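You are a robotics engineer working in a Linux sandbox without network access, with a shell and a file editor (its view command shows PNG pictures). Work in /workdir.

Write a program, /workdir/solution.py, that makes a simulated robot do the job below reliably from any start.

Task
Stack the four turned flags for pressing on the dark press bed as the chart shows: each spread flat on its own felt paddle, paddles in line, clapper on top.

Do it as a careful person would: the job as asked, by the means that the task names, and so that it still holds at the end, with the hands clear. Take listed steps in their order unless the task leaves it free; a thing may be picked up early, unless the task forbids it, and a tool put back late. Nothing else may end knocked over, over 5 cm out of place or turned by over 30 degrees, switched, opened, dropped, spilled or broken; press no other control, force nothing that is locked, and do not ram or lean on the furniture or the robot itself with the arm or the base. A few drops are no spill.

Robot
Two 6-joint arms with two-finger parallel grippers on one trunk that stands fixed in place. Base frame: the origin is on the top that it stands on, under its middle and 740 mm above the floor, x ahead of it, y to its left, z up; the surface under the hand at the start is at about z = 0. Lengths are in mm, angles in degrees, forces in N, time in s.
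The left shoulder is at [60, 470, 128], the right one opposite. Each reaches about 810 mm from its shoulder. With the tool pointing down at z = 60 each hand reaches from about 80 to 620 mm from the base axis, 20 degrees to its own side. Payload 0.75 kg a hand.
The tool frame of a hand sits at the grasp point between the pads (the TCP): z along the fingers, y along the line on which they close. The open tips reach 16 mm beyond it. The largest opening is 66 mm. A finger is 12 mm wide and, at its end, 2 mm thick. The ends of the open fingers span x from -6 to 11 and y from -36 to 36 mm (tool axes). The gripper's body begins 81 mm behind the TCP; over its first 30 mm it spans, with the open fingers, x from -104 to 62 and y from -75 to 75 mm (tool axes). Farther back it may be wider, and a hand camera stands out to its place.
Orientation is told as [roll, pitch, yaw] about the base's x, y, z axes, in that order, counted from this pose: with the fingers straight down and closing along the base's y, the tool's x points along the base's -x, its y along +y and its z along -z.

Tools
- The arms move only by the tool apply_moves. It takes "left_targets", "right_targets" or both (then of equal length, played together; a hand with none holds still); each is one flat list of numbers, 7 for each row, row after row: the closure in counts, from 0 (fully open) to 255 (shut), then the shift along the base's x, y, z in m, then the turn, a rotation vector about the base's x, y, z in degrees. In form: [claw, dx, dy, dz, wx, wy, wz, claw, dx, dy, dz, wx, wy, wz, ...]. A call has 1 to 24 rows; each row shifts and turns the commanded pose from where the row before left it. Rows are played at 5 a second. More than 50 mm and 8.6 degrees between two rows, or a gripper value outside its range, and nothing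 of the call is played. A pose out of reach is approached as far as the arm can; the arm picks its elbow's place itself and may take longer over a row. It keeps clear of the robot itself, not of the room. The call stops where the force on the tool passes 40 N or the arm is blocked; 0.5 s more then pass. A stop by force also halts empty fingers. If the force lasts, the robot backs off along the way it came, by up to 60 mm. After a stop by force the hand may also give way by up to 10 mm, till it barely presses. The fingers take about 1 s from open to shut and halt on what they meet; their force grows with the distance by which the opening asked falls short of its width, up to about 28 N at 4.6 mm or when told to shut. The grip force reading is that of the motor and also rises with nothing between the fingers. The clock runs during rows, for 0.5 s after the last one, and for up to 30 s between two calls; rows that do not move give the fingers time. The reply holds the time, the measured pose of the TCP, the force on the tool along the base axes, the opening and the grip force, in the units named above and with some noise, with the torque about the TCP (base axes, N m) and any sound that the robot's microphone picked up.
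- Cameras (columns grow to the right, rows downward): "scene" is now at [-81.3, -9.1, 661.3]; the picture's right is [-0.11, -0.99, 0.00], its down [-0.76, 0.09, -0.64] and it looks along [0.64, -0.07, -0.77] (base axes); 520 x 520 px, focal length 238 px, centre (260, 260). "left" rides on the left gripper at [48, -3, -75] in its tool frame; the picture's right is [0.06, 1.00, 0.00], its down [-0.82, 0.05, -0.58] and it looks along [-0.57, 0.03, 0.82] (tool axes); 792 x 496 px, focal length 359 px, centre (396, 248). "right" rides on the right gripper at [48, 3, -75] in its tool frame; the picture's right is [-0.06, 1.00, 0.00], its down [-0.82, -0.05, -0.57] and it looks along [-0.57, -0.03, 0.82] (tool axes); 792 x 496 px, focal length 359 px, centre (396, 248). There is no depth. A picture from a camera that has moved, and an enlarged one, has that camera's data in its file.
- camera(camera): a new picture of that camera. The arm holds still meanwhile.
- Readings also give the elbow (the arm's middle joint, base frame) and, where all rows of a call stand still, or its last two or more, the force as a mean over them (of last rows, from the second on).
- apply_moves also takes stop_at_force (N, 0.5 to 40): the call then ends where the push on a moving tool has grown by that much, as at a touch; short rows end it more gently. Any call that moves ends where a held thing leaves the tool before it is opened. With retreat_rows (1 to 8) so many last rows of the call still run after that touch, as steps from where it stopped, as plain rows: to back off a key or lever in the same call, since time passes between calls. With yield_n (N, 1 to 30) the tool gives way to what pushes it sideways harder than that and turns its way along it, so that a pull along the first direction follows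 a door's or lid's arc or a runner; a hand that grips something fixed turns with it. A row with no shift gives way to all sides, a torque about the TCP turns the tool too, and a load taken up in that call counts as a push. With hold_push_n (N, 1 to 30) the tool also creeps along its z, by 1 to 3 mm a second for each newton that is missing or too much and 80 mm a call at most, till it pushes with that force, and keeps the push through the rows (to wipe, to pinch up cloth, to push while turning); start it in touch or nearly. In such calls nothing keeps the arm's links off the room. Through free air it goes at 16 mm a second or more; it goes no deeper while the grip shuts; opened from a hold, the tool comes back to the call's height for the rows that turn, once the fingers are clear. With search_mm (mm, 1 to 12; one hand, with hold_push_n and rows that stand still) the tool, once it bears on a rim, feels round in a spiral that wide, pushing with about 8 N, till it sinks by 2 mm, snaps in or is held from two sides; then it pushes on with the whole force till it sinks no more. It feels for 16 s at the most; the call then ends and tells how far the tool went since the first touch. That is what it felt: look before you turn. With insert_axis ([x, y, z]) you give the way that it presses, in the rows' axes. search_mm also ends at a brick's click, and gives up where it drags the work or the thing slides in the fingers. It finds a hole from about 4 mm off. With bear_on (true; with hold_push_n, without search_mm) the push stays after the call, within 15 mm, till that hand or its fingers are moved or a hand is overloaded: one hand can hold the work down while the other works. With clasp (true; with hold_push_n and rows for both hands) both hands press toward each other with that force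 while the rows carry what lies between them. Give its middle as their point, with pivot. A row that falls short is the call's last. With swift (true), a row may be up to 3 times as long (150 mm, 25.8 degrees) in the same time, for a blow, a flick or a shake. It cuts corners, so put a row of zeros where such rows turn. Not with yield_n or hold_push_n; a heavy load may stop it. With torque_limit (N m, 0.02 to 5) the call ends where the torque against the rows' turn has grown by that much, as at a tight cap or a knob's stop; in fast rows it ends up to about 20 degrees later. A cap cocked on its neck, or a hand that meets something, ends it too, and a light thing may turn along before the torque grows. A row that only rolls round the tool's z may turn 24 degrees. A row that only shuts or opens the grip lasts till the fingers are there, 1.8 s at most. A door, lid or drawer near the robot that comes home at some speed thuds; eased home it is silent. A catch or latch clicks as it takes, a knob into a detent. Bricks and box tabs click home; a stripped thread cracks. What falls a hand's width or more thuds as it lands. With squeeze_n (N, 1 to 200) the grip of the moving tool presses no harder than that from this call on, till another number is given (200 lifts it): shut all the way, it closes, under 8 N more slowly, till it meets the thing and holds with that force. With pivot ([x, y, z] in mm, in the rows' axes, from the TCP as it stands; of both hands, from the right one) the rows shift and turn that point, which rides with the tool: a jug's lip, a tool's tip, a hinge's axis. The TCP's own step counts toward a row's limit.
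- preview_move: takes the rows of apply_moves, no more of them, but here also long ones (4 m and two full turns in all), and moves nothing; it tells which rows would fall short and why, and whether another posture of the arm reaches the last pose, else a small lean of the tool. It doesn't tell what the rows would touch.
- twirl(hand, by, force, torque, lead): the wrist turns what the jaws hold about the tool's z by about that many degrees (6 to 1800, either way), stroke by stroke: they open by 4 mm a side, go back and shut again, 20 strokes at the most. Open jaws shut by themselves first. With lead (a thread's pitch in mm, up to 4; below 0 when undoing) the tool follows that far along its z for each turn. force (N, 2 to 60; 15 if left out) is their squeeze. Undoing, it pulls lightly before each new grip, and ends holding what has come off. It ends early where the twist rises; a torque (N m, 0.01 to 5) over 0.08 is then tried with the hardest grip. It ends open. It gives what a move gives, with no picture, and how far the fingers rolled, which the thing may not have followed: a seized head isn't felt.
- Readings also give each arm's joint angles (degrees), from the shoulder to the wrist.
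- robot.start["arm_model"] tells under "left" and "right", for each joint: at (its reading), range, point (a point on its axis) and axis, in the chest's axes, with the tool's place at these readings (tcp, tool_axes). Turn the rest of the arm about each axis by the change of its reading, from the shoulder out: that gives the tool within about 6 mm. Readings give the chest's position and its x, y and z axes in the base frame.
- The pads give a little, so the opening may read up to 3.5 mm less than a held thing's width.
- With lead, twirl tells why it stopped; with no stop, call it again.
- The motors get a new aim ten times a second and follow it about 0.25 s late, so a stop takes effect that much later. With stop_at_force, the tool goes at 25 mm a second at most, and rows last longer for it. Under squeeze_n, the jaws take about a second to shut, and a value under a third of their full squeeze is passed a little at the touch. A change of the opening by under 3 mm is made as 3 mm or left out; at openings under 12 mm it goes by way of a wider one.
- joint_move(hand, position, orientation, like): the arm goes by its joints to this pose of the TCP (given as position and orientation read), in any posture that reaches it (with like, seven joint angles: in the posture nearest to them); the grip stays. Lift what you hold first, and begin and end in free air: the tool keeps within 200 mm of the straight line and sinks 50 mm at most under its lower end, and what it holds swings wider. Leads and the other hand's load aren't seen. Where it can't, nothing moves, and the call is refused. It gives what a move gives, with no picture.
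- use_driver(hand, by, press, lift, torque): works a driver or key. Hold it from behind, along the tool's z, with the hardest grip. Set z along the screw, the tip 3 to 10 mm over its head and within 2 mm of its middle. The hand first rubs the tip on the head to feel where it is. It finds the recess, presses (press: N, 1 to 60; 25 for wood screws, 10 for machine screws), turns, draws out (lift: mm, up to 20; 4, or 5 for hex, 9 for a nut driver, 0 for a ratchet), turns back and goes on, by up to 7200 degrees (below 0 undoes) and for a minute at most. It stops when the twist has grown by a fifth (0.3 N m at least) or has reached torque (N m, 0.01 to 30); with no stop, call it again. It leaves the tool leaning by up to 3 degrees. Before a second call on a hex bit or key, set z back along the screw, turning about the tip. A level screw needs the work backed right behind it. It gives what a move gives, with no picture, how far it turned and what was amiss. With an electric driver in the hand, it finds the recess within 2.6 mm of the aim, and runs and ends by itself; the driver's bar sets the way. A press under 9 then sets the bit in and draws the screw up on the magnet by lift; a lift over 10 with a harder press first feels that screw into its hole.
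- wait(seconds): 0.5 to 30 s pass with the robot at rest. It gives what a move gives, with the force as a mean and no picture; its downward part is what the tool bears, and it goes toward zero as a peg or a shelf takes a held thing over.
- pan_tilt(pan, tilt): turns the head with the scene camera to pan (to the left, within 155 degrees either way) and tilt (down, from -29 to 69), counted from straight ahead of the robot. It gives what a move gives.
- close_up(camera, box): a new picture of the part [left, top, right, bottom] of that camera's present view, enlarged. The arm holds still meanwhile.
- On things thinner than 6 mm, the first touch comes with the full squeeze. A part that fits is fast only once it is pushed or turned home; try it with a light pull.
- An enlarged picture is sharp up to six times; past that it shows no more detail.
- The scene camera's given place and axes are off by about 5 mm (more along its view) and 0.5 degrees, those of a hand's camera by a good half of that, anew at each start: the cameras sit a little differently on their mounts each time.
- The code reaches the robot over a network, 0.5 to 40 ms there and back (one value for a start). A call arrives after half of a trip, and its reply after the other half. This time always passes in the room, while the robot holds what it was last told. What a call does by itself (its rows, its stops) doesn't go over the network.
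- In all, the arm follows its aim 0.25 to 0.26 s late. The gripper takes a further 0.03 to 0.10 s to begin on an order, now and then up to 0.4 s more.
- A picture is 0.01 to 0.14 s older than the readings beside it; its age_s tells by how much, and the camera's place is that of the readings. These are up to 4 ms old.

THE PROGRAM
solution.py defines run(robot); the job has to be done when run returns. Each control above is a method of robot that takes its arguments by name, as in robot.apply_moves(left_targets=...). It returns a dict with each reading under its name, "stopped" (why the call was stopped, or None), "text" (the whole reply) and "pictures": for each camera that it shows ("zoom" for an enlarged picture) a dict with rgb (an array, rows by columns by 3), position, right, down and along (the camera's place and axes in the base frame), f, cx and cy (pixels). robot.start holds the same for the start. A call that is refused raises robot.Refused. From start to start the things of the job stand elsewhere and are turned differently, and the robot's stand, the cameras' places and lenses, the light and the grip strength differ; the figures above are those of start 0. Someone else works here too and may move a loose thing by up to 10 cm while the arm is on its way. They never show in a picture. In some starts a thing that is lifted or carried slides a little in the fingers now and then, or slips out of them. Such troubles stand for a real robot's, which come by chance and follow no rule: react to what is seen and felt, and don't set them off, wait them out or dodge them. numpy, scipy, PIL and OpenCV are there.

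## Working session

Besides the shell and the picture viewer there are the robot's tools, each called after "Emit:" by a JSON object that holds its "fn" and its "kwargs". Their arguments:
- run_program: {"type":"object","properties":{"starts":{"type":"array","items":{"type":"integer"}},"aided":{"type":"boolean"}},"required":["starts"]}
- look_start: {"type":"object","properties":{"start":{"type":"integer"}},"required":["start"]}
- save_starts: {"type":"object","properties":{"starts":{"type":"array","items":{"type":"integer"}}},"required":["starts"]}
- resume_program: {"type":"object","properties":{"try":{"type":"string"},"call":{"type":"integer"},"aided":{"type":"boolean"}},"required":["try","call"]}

Start 0 reads:
time_s: 0.0
left_position: [396.7, 469.6, 269.5]
left_orientation: [0.1, 0.5, 0.1]
left_contact_force: [-0.1, 0.7, -0.5]
left_ft_torque: [0.01, 0.02, -0.02]
left_finger_gap: 66.0
left_finger_force: 0.1
left_joint angles: [0.2, -3.5, 0.0, 86.2, -0.1, 97.8, 0.2]
left_elbow: [100.8, 470.0, 431.0]
right_position: [353.5, -471.4, 274.2]
right_orientation: [-0.1, 0.5, 0.2]
right_contact_force: [1.1, -0.5, 0.9]
right_ft_torque: [0.0, 0.02, -0.02]
right_finger_gap: 66.0
right_finger_force: 0.2
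right_joint angles: [-0.2, -11.6, 0.0, 93.9, -0.1, 98.3, -0.5]
right_elbow: [58.0, -470.1, 433.9]
chest position: [-0.0, 0.1, 128.1]
chest axes: [[1.0, 0.0004, 0.0], [-0.0004, 1.0, 0.0], [0.0, 0.0, 1.0]]
head pan, tilt: [-6.6, 50.0]
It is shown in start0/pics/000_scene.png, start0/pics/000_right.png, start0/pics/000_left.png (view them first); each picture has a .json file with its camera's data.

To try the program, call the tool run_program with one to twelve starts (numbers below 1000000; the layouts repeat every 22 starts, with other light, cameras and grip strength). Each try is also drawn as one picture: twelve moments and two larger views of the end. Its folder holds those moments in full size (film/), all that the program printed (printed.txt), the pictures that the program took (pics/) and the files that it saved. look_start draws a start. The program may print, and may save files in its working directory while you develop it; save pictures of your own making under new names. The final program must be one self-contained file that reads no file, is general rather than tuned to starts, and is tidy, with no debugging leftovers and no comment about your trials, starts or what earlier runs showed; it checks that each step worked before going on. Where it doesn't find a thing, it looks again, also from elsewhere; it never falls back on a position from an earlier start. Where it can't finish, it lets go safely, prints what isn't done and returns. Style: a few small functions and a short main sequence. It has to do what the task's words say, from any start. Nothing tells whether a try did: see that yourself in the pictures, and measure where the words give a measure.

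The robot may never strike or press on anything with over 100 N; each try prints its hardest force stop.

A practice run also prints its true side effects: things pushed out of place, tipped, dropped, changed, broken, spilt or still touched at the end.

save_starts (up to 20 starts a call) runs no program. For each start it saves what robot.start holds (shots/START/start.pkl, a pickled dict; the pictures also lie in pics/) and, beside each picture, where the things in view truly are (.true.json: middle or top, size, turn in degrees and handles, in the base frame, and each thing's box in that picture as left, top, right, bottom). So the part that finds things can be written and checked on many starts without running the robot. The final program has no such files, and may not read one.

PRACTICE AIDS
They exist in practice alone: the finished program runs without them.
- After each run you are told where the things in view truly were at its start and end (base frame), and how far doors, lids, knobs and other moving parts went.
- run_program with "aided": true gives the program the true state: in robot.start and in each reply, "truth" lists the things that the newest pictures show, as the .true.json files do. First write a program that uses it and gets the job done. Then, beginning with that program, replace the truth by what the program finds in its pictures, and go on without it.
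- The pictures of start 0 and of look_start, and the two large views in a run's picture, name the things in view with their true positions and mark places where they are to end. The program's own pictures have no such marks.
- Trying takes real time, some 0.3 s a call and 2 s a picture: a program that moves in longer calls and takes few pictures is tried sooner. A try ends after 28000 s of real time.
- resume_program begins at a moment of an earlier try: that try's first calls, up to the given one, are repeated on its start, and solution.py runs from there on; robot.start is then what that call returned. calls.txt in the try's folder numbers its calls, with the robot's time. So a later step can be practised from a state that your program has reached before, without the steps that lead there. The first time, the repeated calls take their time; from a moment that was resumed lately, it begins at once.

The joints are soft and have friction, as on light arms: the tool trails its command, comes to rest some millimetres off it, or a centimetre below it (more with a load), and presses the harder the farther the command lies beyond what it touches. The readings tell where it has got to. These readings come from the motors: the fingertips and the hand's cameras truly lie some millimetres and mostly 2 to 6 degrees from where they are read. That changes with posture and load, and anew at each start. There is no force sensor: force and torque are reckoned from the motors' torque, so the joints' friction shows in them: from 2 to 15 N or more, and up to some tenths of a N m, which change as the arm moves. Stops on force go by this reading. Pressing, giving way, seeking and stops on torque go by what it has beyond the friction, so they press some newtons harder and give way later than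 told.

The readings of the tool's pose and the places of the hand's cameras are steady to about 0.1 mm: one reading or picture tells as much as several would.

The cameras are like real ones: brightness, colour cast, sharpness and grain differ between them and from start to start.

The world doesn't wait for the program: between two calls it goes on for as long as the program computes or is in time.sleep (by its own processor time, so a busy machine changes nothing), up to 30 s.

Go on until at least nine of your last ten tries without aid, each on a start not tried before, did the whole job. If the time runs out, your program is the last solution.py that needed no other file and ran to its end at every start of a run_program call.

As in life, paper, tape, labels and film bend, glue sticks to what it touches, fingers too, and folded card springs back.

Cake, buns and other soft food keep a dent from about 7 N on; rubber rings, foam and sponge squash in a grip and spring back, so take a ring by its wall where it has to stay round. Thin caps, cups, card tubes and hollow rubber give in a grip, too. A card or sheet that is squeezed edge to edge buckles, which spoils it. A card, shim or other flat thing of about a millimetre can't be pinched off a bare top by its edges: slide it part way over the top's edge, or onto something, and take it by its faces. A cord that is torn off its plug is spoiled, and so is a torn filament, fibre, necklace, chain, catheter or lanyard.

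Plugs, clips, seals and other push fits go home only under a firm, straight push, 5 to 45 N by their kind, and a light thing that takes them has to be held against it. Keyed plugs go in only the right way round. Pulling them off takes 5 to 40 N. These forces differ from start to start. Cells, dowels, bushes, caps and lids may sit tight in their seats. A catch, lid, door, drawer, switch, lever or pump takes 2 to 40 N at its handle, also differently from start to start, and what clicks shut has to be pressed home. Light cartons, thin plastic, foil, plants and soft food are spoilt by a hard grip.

```bash
cd /workdir; ls -laR . | head -50; cat start0/pics/*.json; nproc; free -g; python3 -c "import cv2, scipy, numpy, sys; print(cv2.__version__, scipy.__version__, numpy.__version__, sys.version)"
```

```text
.:
total 16
drwxr-xr-x  4 agent agent 4096 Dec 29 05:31 .
drwxr-xr-x 22 root  root  4096 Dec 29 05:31 ..
drwxr-xr-x  2 agent agent 4096 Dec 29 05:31 pics
drwxr-xr-x  3 agent agent 4096 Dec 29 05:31 start0

./pics:
total 8
drwxr-xr-x 2 agent agent 4096 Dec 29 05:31 .
drwxr-xr-x 4 agent agent 4096 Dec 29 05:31 ..

./start0:
total 12
drwxr-xr-x 3 agent agent 4096 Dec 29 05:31 .
drwxr-xr-x 4 agent agent 4096 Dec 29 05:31 ..
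drwxr-xr-x 2 agent agent 4096 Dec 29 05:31 pics

./start0/pics:
total 1312
drwxr-xr-x 2 agent agent   4096 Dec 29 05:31 .
drwxr-xr-x 3 agent agent   4096 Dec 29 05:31 ..
-rw-r--r-- 1 agent agent    194 Jan  1  1970 000_left.json
-rw-r--r-- 1 agent agent 430011 Jan  1  1970 000_left.png
-rw-r--r-- 1 agent agent    198 Jan  1  1970 000_right.json
-rw-r--r-- 1 agent agent 509403 Jan  1  1970 000_right.png
-rw-r--r-- 1 agent agent    195 Jan  1  1970 000_scene.json
-rw-r--r-- 1 agent agent 378168 Jan  1  1970 000_scene.png
{"position": [349.8, 466.3, 345.6], "right": [-0.0618, 0.9981, 0.0003], "down": [0.8204, 0.0506, 0.5694], "along": [0.5684, 0.0353, -0.822], "f": 359.4, "cx": 396.0, "cy": 248.0, "age_s": 0.021}{"position": [307.7, -468.7, 350.2], "right": [0.0559, 0.9984, -0.0046], "down": [0.8215, -0.0434, 0.5687], "along": [0.5676, -0.0356, -0.8226], "f": 359.4, "cx": 396.0, "cy": 248.0, "age_s": 0.019}{"position": [-81.3, -9.1, 661.3], "right": [-0.1145, -0.9934, 0.0], "down": [-0.7614, 0.0878, -0.6424], "along": [0.6381, -0.0736, -0.7664], "f": 238.2, "cx": 260.0, "cy": 260.0, "age_s": 0.047}2
               total        used        free      shared  buff/cache   available
Mem:               3           0           3           0           0           3
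Swap:              0           0           0
4.12.0 1.16.1 2.3.5 3.13.15 (main, Aug  5 2026, 12:25:43) [GCC 15.3.0]
```

View /workdir/start0/pics/000_scene.png

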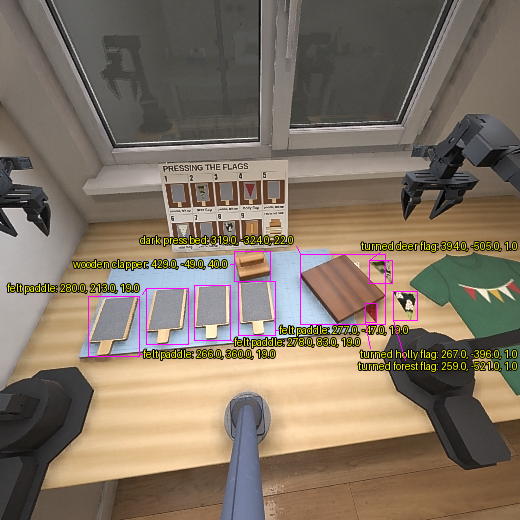

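View /workdir/start0/pics/000_right.png

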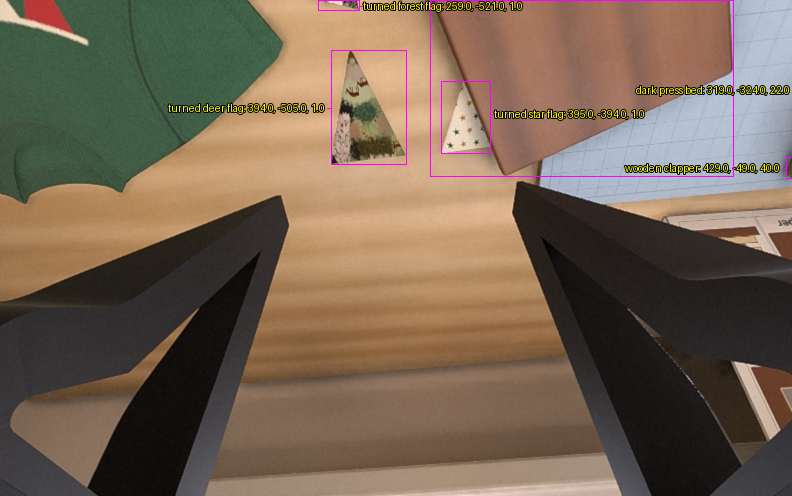

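View /workdir/start0/pics/000_left.png

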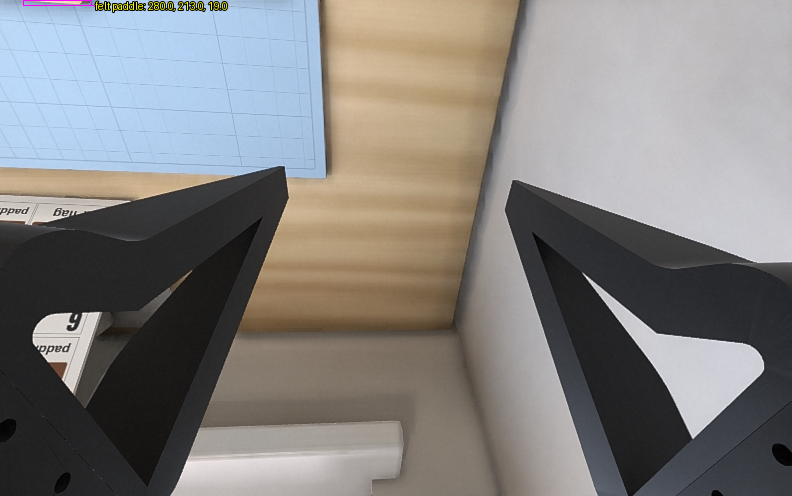

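Emit:
{"fn": "save_starts", "kwargs": {"starts": [0,1,2,3,4,5,6,7,8,9,10,11,12,13,14,15,16,17,18,19]}}

```text
shots/0: start.pkl, pics/000_scene.true.json, pics/000_right.true.json, pics/000_left.true.json
shots/1: start.pkl, pics/000_scene.true.json, pics/000_right.true.json, pics/000_left.true.json
shots/2: start.pkl, pics/000_scene.true.json, pics/000_right.true.json, pics/000_left.true.json
shots/3: start.pkl, pics/000_scene.true.json, pics/000_right.true.json, pics/000_left.true.json
shots/4: start.pkl, pics/000_scene.true.json, pics/000_right.true.json, pics/000_left.true.json
shots/5: start.pkl, pics/000_scene.true.json, pics/000_right.true.json, pics/000_left.true.json
shots/6: start.pkl, pics/000_scene.true.json, pics/000_right.true.json, pics/000_left.true.json
shots/7: start.pkl, pics/000_scene.true.json, pics/000_right.true.json, pics/000_left.true.json
shots/8: start.pkl, pics/000_scene.true.json, pics/000_right.true.json, pics/000_left.true.json
shots/9: start.pkl, pics/000_scene.true.json, pics/000_right.true.json, pics/000_left.true.json
shots/10: start.pkl, pics/000_scene.true.json, pics/000_right.true.json, pics/000_left.true.json
shots/11: start.pkl, pics/000_scene.true.json, pics/000_right.true.json, pics/000_left.true.json
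shots/12: start.pkl, pics/000_scene.true.json, pics/000_right.true.json, pics/000_left.true.json
shots/13: start.pkl, pics/000_scene.true.json, pics/000_right.true.json, pics/000_left.true.json
shots/14: start.pkl, pics/000_scene.true.json, pics/000_right.true.json, pics/000_left.true.json
shots/15: start.pkl, pics/000_scene.true.json, pics/000_right.true.json, pics/000_left.true.json
shots/16: start.pkl, pics/000_scene.true.json, pics/000_right.true.json, pics/000_left.true.json
shots/17: start.pkl, pics/000_scene.true.json, pics/000_right.true.json, pics/000_left.true.json
shots/18: start.pkl, pics/000_scene.true.json, pics/000_right.true.json, pics/000_left.true.json
shots/19: start.pkl, pics/000_scene.true.json, pics/000_right.true.json, pics/000_left.true.json
```

Emit:
{"fn": "look_start", "kwargs": {"start": 1}}

```text
time_s: 0.0
left_position: [351.3, 49.7, 229.9]
left_orientation: [0.8, 0.5, 0.0]
left_contact_force: [-1.4, 1.4, -1.4]
left_ft_torque: [-0.07, 0.0, -0.04]
left_finger_gap: 66.0
left_finger_force: 0.1
left_joint angles: [55.3, 38.4, 0.0, 31.4, 0.0, 111.1, 55.2]
left_elbow: [193.1, 278.1, 326.0]
right_position: [270.9, -228.0, 310.8]
right_orientation: [-0.3, 0.3, 0.1]
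right_contact_force: [0.1, 0.4, -0.9]
right_ft_torque: [-0.06, -0.01, 0.01]
right_finger_gap: 66.0
right_finger_force: 0.0
right_joint angles: [48.9, -5.2, 0.0, 80.0, 0.0, 105.5, 48.7]
right_elbow: [80.9, -446.0, 432.0]
chest position: [0.1, 0.0, 128.1]
chest axes: [[1.0, 0.0004, 0.0], [-0.0004, 1.0, 0.0], [0.0, 0.0, 1.0]]
head pan, tilt: [2.0, 64.7]
pictures: runs/002_start1/pics/000_scene.png, runs/002_start1/pics/000_right.png, runs/002_start1/pics/000_left.png
```

```bash
cd /workdir; cat shots/0/pics/*.true.json; echo; python3 -c "
import pickle
s=pickle.load(open('shots/0/start.pkl','rb'))
for k,v in s.items():
    if k=='pictures':
        for c,p in v.items(): print(c,{a:(b if a!='rgb' else b.shape) for a,b in p.items()})
    else: print(k,repr(v))
"; ls -R runs
```

```text
{"time_s": 0.0, "things": [{"name": "felt paddle", "centre": [277.0, -47.0, 19.0], "size": [100.0, 171.0, 13.0], "yaw": -91.0, "tilt": 0, "foot_top_z": [12.0, 25.0]}, {"name": "felt paddle", "centre": [278.0, 83.0, 19.0], "size": [100.0, 171.0, 13.0], "yaw": -91.0, "tilt": 0, "foot_top_z": [12.0, 25.0]}, {"name": "felt paddle", "centre": [280.0, 213.0, 19.0], "size": [100.0, 171.0, 13.0], "yaw": -91.0, "tilt": 0, "foot_top_z": [12.0, 25.0], "box": [23, 0, 91, 5]}, {"name": "felt paddle", "centre": [266.0, 360.0, 19.0], "size": [100.0, 171.0, 13.0], "yaw": -91.0, "tilt": 0, "foot_top_z": [12.0, 25.0]}, {"name": "turned deer flag", "centre": [394.0, -505.0, 1.0], "corners": [[320.0, -505.0, 1.0], [320.0, -505.0, 1.0], [420.0, -543.0, 1.0], [420.0, -467.0, 1.0]], "top_z": 2.0, "own_corners": [[420.0, -543.0, 1.0], [420.0, -467.0, 1.0], [320.0, -505.0, 1.0], [320.0, -505.0, 1.0]], "lies_open": 1.0}, {"name": "turned holly flag", "centre": [267.0, -396.0, 1.0], "corners": [[194.0, -393.0, 0.0], [194.0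, -393.0, 0.0], [291.0, -435.0, 1.0], [295.0, -360.0, 1.0]], "top_z": 3.0, "own_corners": [[291.0, -435.0, 1.0], [295.0, -360.0, 1.0], [194.0, -393.0, 0.0], [194.0, -393.0, 0.0]], "lies_open": 1.0}, {"name": "turned star flag", "centre": [395.0, -394.0, 1.0], "corners": [[322.0, -394.0, 0.0], [322.0, -394.0, 0.0], [422.0, -432.0, 1.0], [421.0, -356.0, 1.0]], "top_z": 3.0, "own_corners": [[422.0, -432.0, 1.0], [421.0, -356.0, 1.0], [322.0, -394.0, 0.0], [322.0, -394.0, 0.0]], "lies_open": 1.0}, {"name": "turned forest flag", "centre": [259.0, -521.0, 1.0], "corners": [[189.0, -499.0, 0.0], [272.0, -564.0, 1.0], [296.0, -493.0, 1.0], [189.0, -499.0, 0.0]], "top_z": 3.0, "own_corners": [[272.0, -564.0, 1.0], [296.0, -493.0, 1.0], [189.0, -499.0, 0.0], [189.0, -499.0, 0.0]], "lies_open": 1.0}, {"name": "wooden clapper", "centre": [429.0, -49.0, 40.0], "size": [94.0, 104.0, 56.0], "yaw": -172.0, "tilt": 0, "foot_top_z": [12.0, 68.0]}, {"name": "dark press bed", "centre": [319.0, -324.0, 22.0], "size": [190.0, 190.0, 24.0], "yaw": 22.0, "tilt": 3, "foot_top_z": [4.0, 40.0]}]}{"time_s": 0.0, "things": [{"name": "felt paddle", "centre": [277.0, -47.0, 19.0], "size": [100.0, 171.0, 13.0], "yaw": -91.0, "tilt": 0, "foot_top_z": [12.0, 25.0]}, {"name": "felt paddle", "centre": [278.0, 83.0, 19.0], "size": [100.0, 171.0, 13.0], "yaw": -91.0, "tilt": 0, "foot_top_z": [12.0, 25.0]}, {"name": "felt paddle", "centre": [280.0, 213.0, 19.0], "size": [100.0, 171.0, 13.0], "yaw": -91.0, "tilt": 0, "foot_top_z": [12.0, 25.0]}, {"name": "felt paddle", "centre": [266.0, 360.0, 19.0], "size": [100.0, 171.0, 13.0], "yaw": -91.0, "tilt": 0, "foot_top_z": [12.0, 25.0]}, {"name": "turned deer flag", "centre": [394.0, -505.0, 1.0], "corners": [[320.0, -505.0, 1.0], [320.0, -505.0, 1.0], [420.0, -543.0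, 1.0], [420.0, -467.0, 1.0]], "top_z": 2.0, "own_corners": [[420.0, -543.0, 1.0], [420.0, -467.0, 1.0], [320.0, -505.0, 1.0], [320.0, -505.0, 1.0]], "lies_open": 1.0, "box": [331, 50, 406, 164]}, {"name": "turned holly flag", "centre": [267.0, -396.0, 1.0], "corners": [[194.0, -393.0, 0.0], [194.0, -393.0, 0.0], [291.0, -435.0, 1.0], [295.0, -360.0, 1.0]], "top_z": 3.0, "own_corners": [[291.0, -435.0, 1.0], [295.0, -360.0, 1.0], [194.0, -393.0, 0.0], [194.0, -393.0, 0.0]], "lies_open": 1.0}, {"name": "turned star flag", "centre": [395.0, -394.0, 1.0], "corners": [[322.0, -394.0, 0.0], [322.0, -394.0, 0.0], [422.0, -432.0, 1.0], [421.0, -356.0, 1.0]], "top_z": 3.0, "own_corners": [[422.0, -432.0, 1.0], [421.0, -356.0, 1.0], [322.0, -394.0, 0.0], [322.0, -394.0, 0.0]], "lies_open": 1.0, "box": [441, 81, 490, 153]}, {"name": "turned forest flag", "centre": [259.0, -521.0, 1.0], "corners": [[189.0, -499.0, 0.0], [272.0, -564.0, 1.0], [296.0, -493.0, 1.0], [189.0, -499.0, 0.0]], "top_z": 3.0, "own_corners": [[272.0, -564.0, 1.0], [296.0, -493.0, 1.0], [189.0, -499.0, 0.0], [189.0, -499.0, 0.0]], "lies_open": 1.0, "box": [318, 0, 359, 10]}, {"name": "wooden clapper", "centre": [429.0, -49.0, 40.0], "size": [94.0, 104.0, 56.0], "yaw": -172.0, "tilt": 0, "foot_top_z": [12.0, 68.0], "box": [786, 157, 792, 178]}, {"name": "dark press bed", "centre": [319.0, -324.0, 22.0], "size": [190.0, 190.0, 24.0], "yaw": 22.0, "tilt": 3, "foot_top_z": [4.0, 40.0], "box": [430, 0, 733, 176]}]}{"time_s": 0.0, "things": [{"name": "felt paddle", "centre": [277.0, -47.0, 19.0], "size": [100.0, 171.0, 13.0], "yaw": -91.0, "tilt": 0, "foot_top_z": [12.0, 25.0], "box": [238, 281, 275, 335]}, {"name": "felt paddle", "centre": [278.0, 83.0, 19.0], "size": [100.0, 171.0, 13.0], "yaw": -91.0, "tilt": 0,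 "foot_top_z": [12.0, 25.0], "box": [194, 285, 230, 340]}, {"name": "felt paddle", "centre": [280.0, 213.0, 19.0], "size": [100.0, 171.0, 13.0], "yaw": -91.0, "tilt": 0, "foot_top_z": [12.0, 25.0], "box": [146, 288, 188, 344]}, {"name": "felt paddle", "centre": [266.0, 360.0, 19.0], "size": [100.0, 171.0, 13.0], "yaw": -91.0, "tilt": 0, "foot_top_z": [12.0, 25.0], "box": [88, 296, 139, 356]}, {"name": "turned deer flag", "centre": [394.0, -505.0, 1.0], "corners": [[320.0, -505.0, 1.0], [320.0, -505.0, 1.0], [420.0, -543.0, 1.0], [420.0, -467.0, 1.0]], "top_z": 2.0, "own_corners": [[420.0, -543.0, 1.0], [420.0, -467.0, 1.0], [320.0, -505.0, 1.0], [320.0, -505.0, 1.0]], "lies_open": 1.0, "box": [369, 260, 392, 283]}, {"name": "turned holly flag", "centre": [267.0, -396.0, 1.0], "corners": [[194.0, -393.0, 0.0], [194.0, -393.0, 0.0], [291.0, -435.0, 1.0], [295.0, -360.0, 1.0]], "top_z": 3.0, "own_corners": [[291.0, -435.0, 1.0], [295.0, -360.0, 1.0], [194.0, -393.0, 0.0], [194.0, -393.0, 0.0]], "lies_open": 1.0, "box": [365, 303, 376, 322]}, {"name": "turned star flag", "centre": [395.0, -394.0, 1.0], "corners": [[322.0, -394.0, 0.0], [322.0, -394.0, 0.0], [422.0, -432.0, 1.0], [421.0, -356.0, 1.0]], "top_z": 3.0, "own_corners": [[422.0, -432.0, 1.0], [421.0, -356.0, 1.0], [322.0, -394.0, 0.0], [322.0, -394.0, 0.0]], "lies_open": 1.0}, {"name": "turned forest flag", "centre": [259.0, -521.0, 1.0], "corners": [[189.0, -499.0, 0.0], [272.0, -564.0, 1.0], [296.0, -493.0, 1.0], [189.0, -499.0, 0.0]], "top_z": 3.0, "own_corners": [[272.0, -564.0, 1.0], [296.0, -493.0, 1.0], [189.0, -499.0, 0.0], [189.0, -499.0, 0.0]], "lies_open": 1.0, "box": [393, 291, 417, 320]}, {"name": "wooden clapper", "centre": [429.0, -49.0, 40.0], "size": [94.0, 104.0, 56.0], "yaw": -172.0, "tilt": 0, "foot_top_z":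 [12.0, 68.0], "box": [234, 251, 270, 281]}, {"name": "dark press bed", "centre": [319.0, -324.0, 22.0], "size": [190.0, 190.0, 24.0], "yaw": 22.0, "tilt": 3, "foot_top_z": [4.0, 40.0], "box": [300, 254, 385, 324]}]}
stopped None
text 'time_s: 0.0\nleft_position: [396.7, 469.6, 269.5]\nleft_orientation: [0.1, 0.5, 0.1]\nleft_contact_force: [-0.1, 0.7, -0.5]\nleft_ft_torque: [0.01, 0.02, -0.02]\nleft_finger_gap: 66.0\nleft_finger_force: 0.1\nleft_joint angles: [0.2, -3.5, 0.0, 86.2, -0.1, 97.8, 0.2]\nleft_elbow: [100.8, 470.0, 431.0]\nright_position: [353.5, -471.4, 274.2]\nright_orientation: [-0.1, 0.5, 0.2]\nright_contact_force: [1.1, -0.5, 0.9]\nright_ft_torque: [0.0, 0.02, -0.02]\nright_finger_gap: 66.0\nright_finger_force: 0.2\nright_joint angles: [-0.2, -11.6, 0.0, 93.9, -0.1, 98.3, -0.5]\nright_elbow: [58.0, -470.1, 433.9]\nchest position: [-0.0, 0.1, 128.1]\nchest axes: [[1.0, 0.0004, 0.0], [-0.0004, 1.0, 0.0], [0.0, 0.0, 1.0]]\nhead pan, tilt: [-6.6, 50.0]'
time_s 0.0
left_position [396.7, 469.6, 269.5]
left_orientation [0.1, 0.5, 0.1]
left_contact_force [-0.1, 0.7, -0.5]
left_ft_torque [0.01, 0.02, -0.02]
left_finger_gap 66.0
left_finger_force 0.1
left_joint angles [0.2, -3.5, 0.0, 86.2, -0.1, 97.8, 0.2]
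left_elbow [100.8, 470.0, 431.0]
right_position [353.5, -471.4, 274.2]
right_orientation [-0.1, 0.5, 0.2]
right_contact_force [1.1, -0.5, 0.9]
right_ft_torque [0.0, 0.02, -0.02]
right_finger_gap 66.0
right_finger_force 0.2
right_joint angles [-0.2, -11.6, 0.0, 93.9, -0.1, 98.3, -0.5]
right_elbow [58.0, -470.1, 433.9]
chest position [-0.0, 0.1, 128.1]
chest axes [[1.0, 0.0004, 0.0], [-0.0004, 1.0, 0.0], [0.0, 0.0, 1.0]]
head pan, tilt [-6.6, 50.0]
scene {'position': array([-81.3,  -9.1, 661.3]), 'right': array([-0.1145, -0.9934,  0.    ]), 'down': array([-0.7614,  0.0878, -0.6424]), 'along': array([ 0.6381, -0.0736, -0.7664]), 'f': 238.2, 'cx': 260.0, 'cy': 260.0, 'age_s': 0.047, 'rgb': (520, 520, 3)}
right {'position': array([ 307.7, -468.7,  350.2]), 'right': array([ 0.0559,  0.9984, -0.0046]), 'down': array([ 0.8215, -0.0434,  0.5687]), 'along': array([ 0.5676, -0.0356, -0.8226]), 'f': 359.4, 'cx': 396.0, 'cy': 248.0, 'age_s': 0.019, 'rgb': (496, 792, 3)}
left {'position': array([349.8, 466.3, 345.6]), 'right': array([-6.180e-02,  9.981e-01,  3.000e-04]), 'down': array([0.8204, 0.0506, 0.5694]), 'along': array([ 0.5684,  0.0353, -0.822 ]), 'f': 359.4, 'cx': 396.0, 'cy': 248.0, 'age_s': 0.021, 'rgb': (496, 792, 3)}
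arm_model {'left': {'at': [0.17, -3.48, 0.0, 86.16, -0.13, 97.82, 0.19], 'range': [[-175.0, 175.0], [-104.0, 70.0], [0.0, 0.0], [2.0, 178.0], [-175.0, 175.0], [-105.0, 126.0], [-175.0, 175.0]], 'point': [[60.0, 470.0, -48.0], [60.0, 470.0, 0.0], [60.0, 470.0, 0.0], [101.2, 469.9, 303.1], [299.6, 469.3, 328.6], [398.8, 469.0, 341.3], [397.8, 469.2, 236.6]], 'axis': [[0.0, 0.0, -1.0], [0.003, 1.0, 0.0], [0.0, 0.0, 0.0], [0.003, 1.0, 0.0], [-0.9918, 0.003, -0.1274], [0.0027, 1.0, 0.0023], [0.0087, -0.0023, 1.0]], 'slides': [False, False, False, False, False, False, False], 'tcp': [397.1, 469.4, 141.6], 'tool_axes': [[-1.0, -0.0015, 0.0079], [-0.0015, 1.0, 0.0023], [-0.0079, 0.0023, -1.0]]}, 'right': {'at': [-0.23, -11.62, 0.0, 93.93, -0.11, 98.25, -0.48], 'range': [[-175.0, 175.0], [-104.0, 70.0], [0.0, 0.0], [2.0, 178.0], [-175.0, 175.0], [-105.0, 126.0], [-175.0, 175.0]], 'point': [[60.0, -470.0, -48.0], [60.0, -470.0, 0.0], [60.0, -470.0, 0.0], [57.9, -470.0, 305.9], [256.1, -470.8, 332.6], [355.2, -471.2, 346.0], [354.2, -471.4, 241.3]], 'axis': [[0.0, 0.0, 1.0], [0.0041, 1.0, 0.0], [0.0, 0.0, 0.0], [0.0041, 1.0, 0.0], [0.991, -0.004, 0.1337], [0.0043, 1.0, -0.0018], [-0.0099, -0.0018, -1.0]], 'slides': [False, False, False, False, False, False, False], 'tcp': [353.3, -471.6, 146.3], 'tool_axes': [[-1.0, -0.0033, 0.0091], [-0.0034, 1.0, -0.0017], [-0.0091, -0.0018, -1.0]]}}
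runs:
002_start1

runs/002_start1:
pics

runs/002_start1/pics:
000_left.json
000_left.png
000_right.json
000_right.png
000_scene.json
000_scene.png
```

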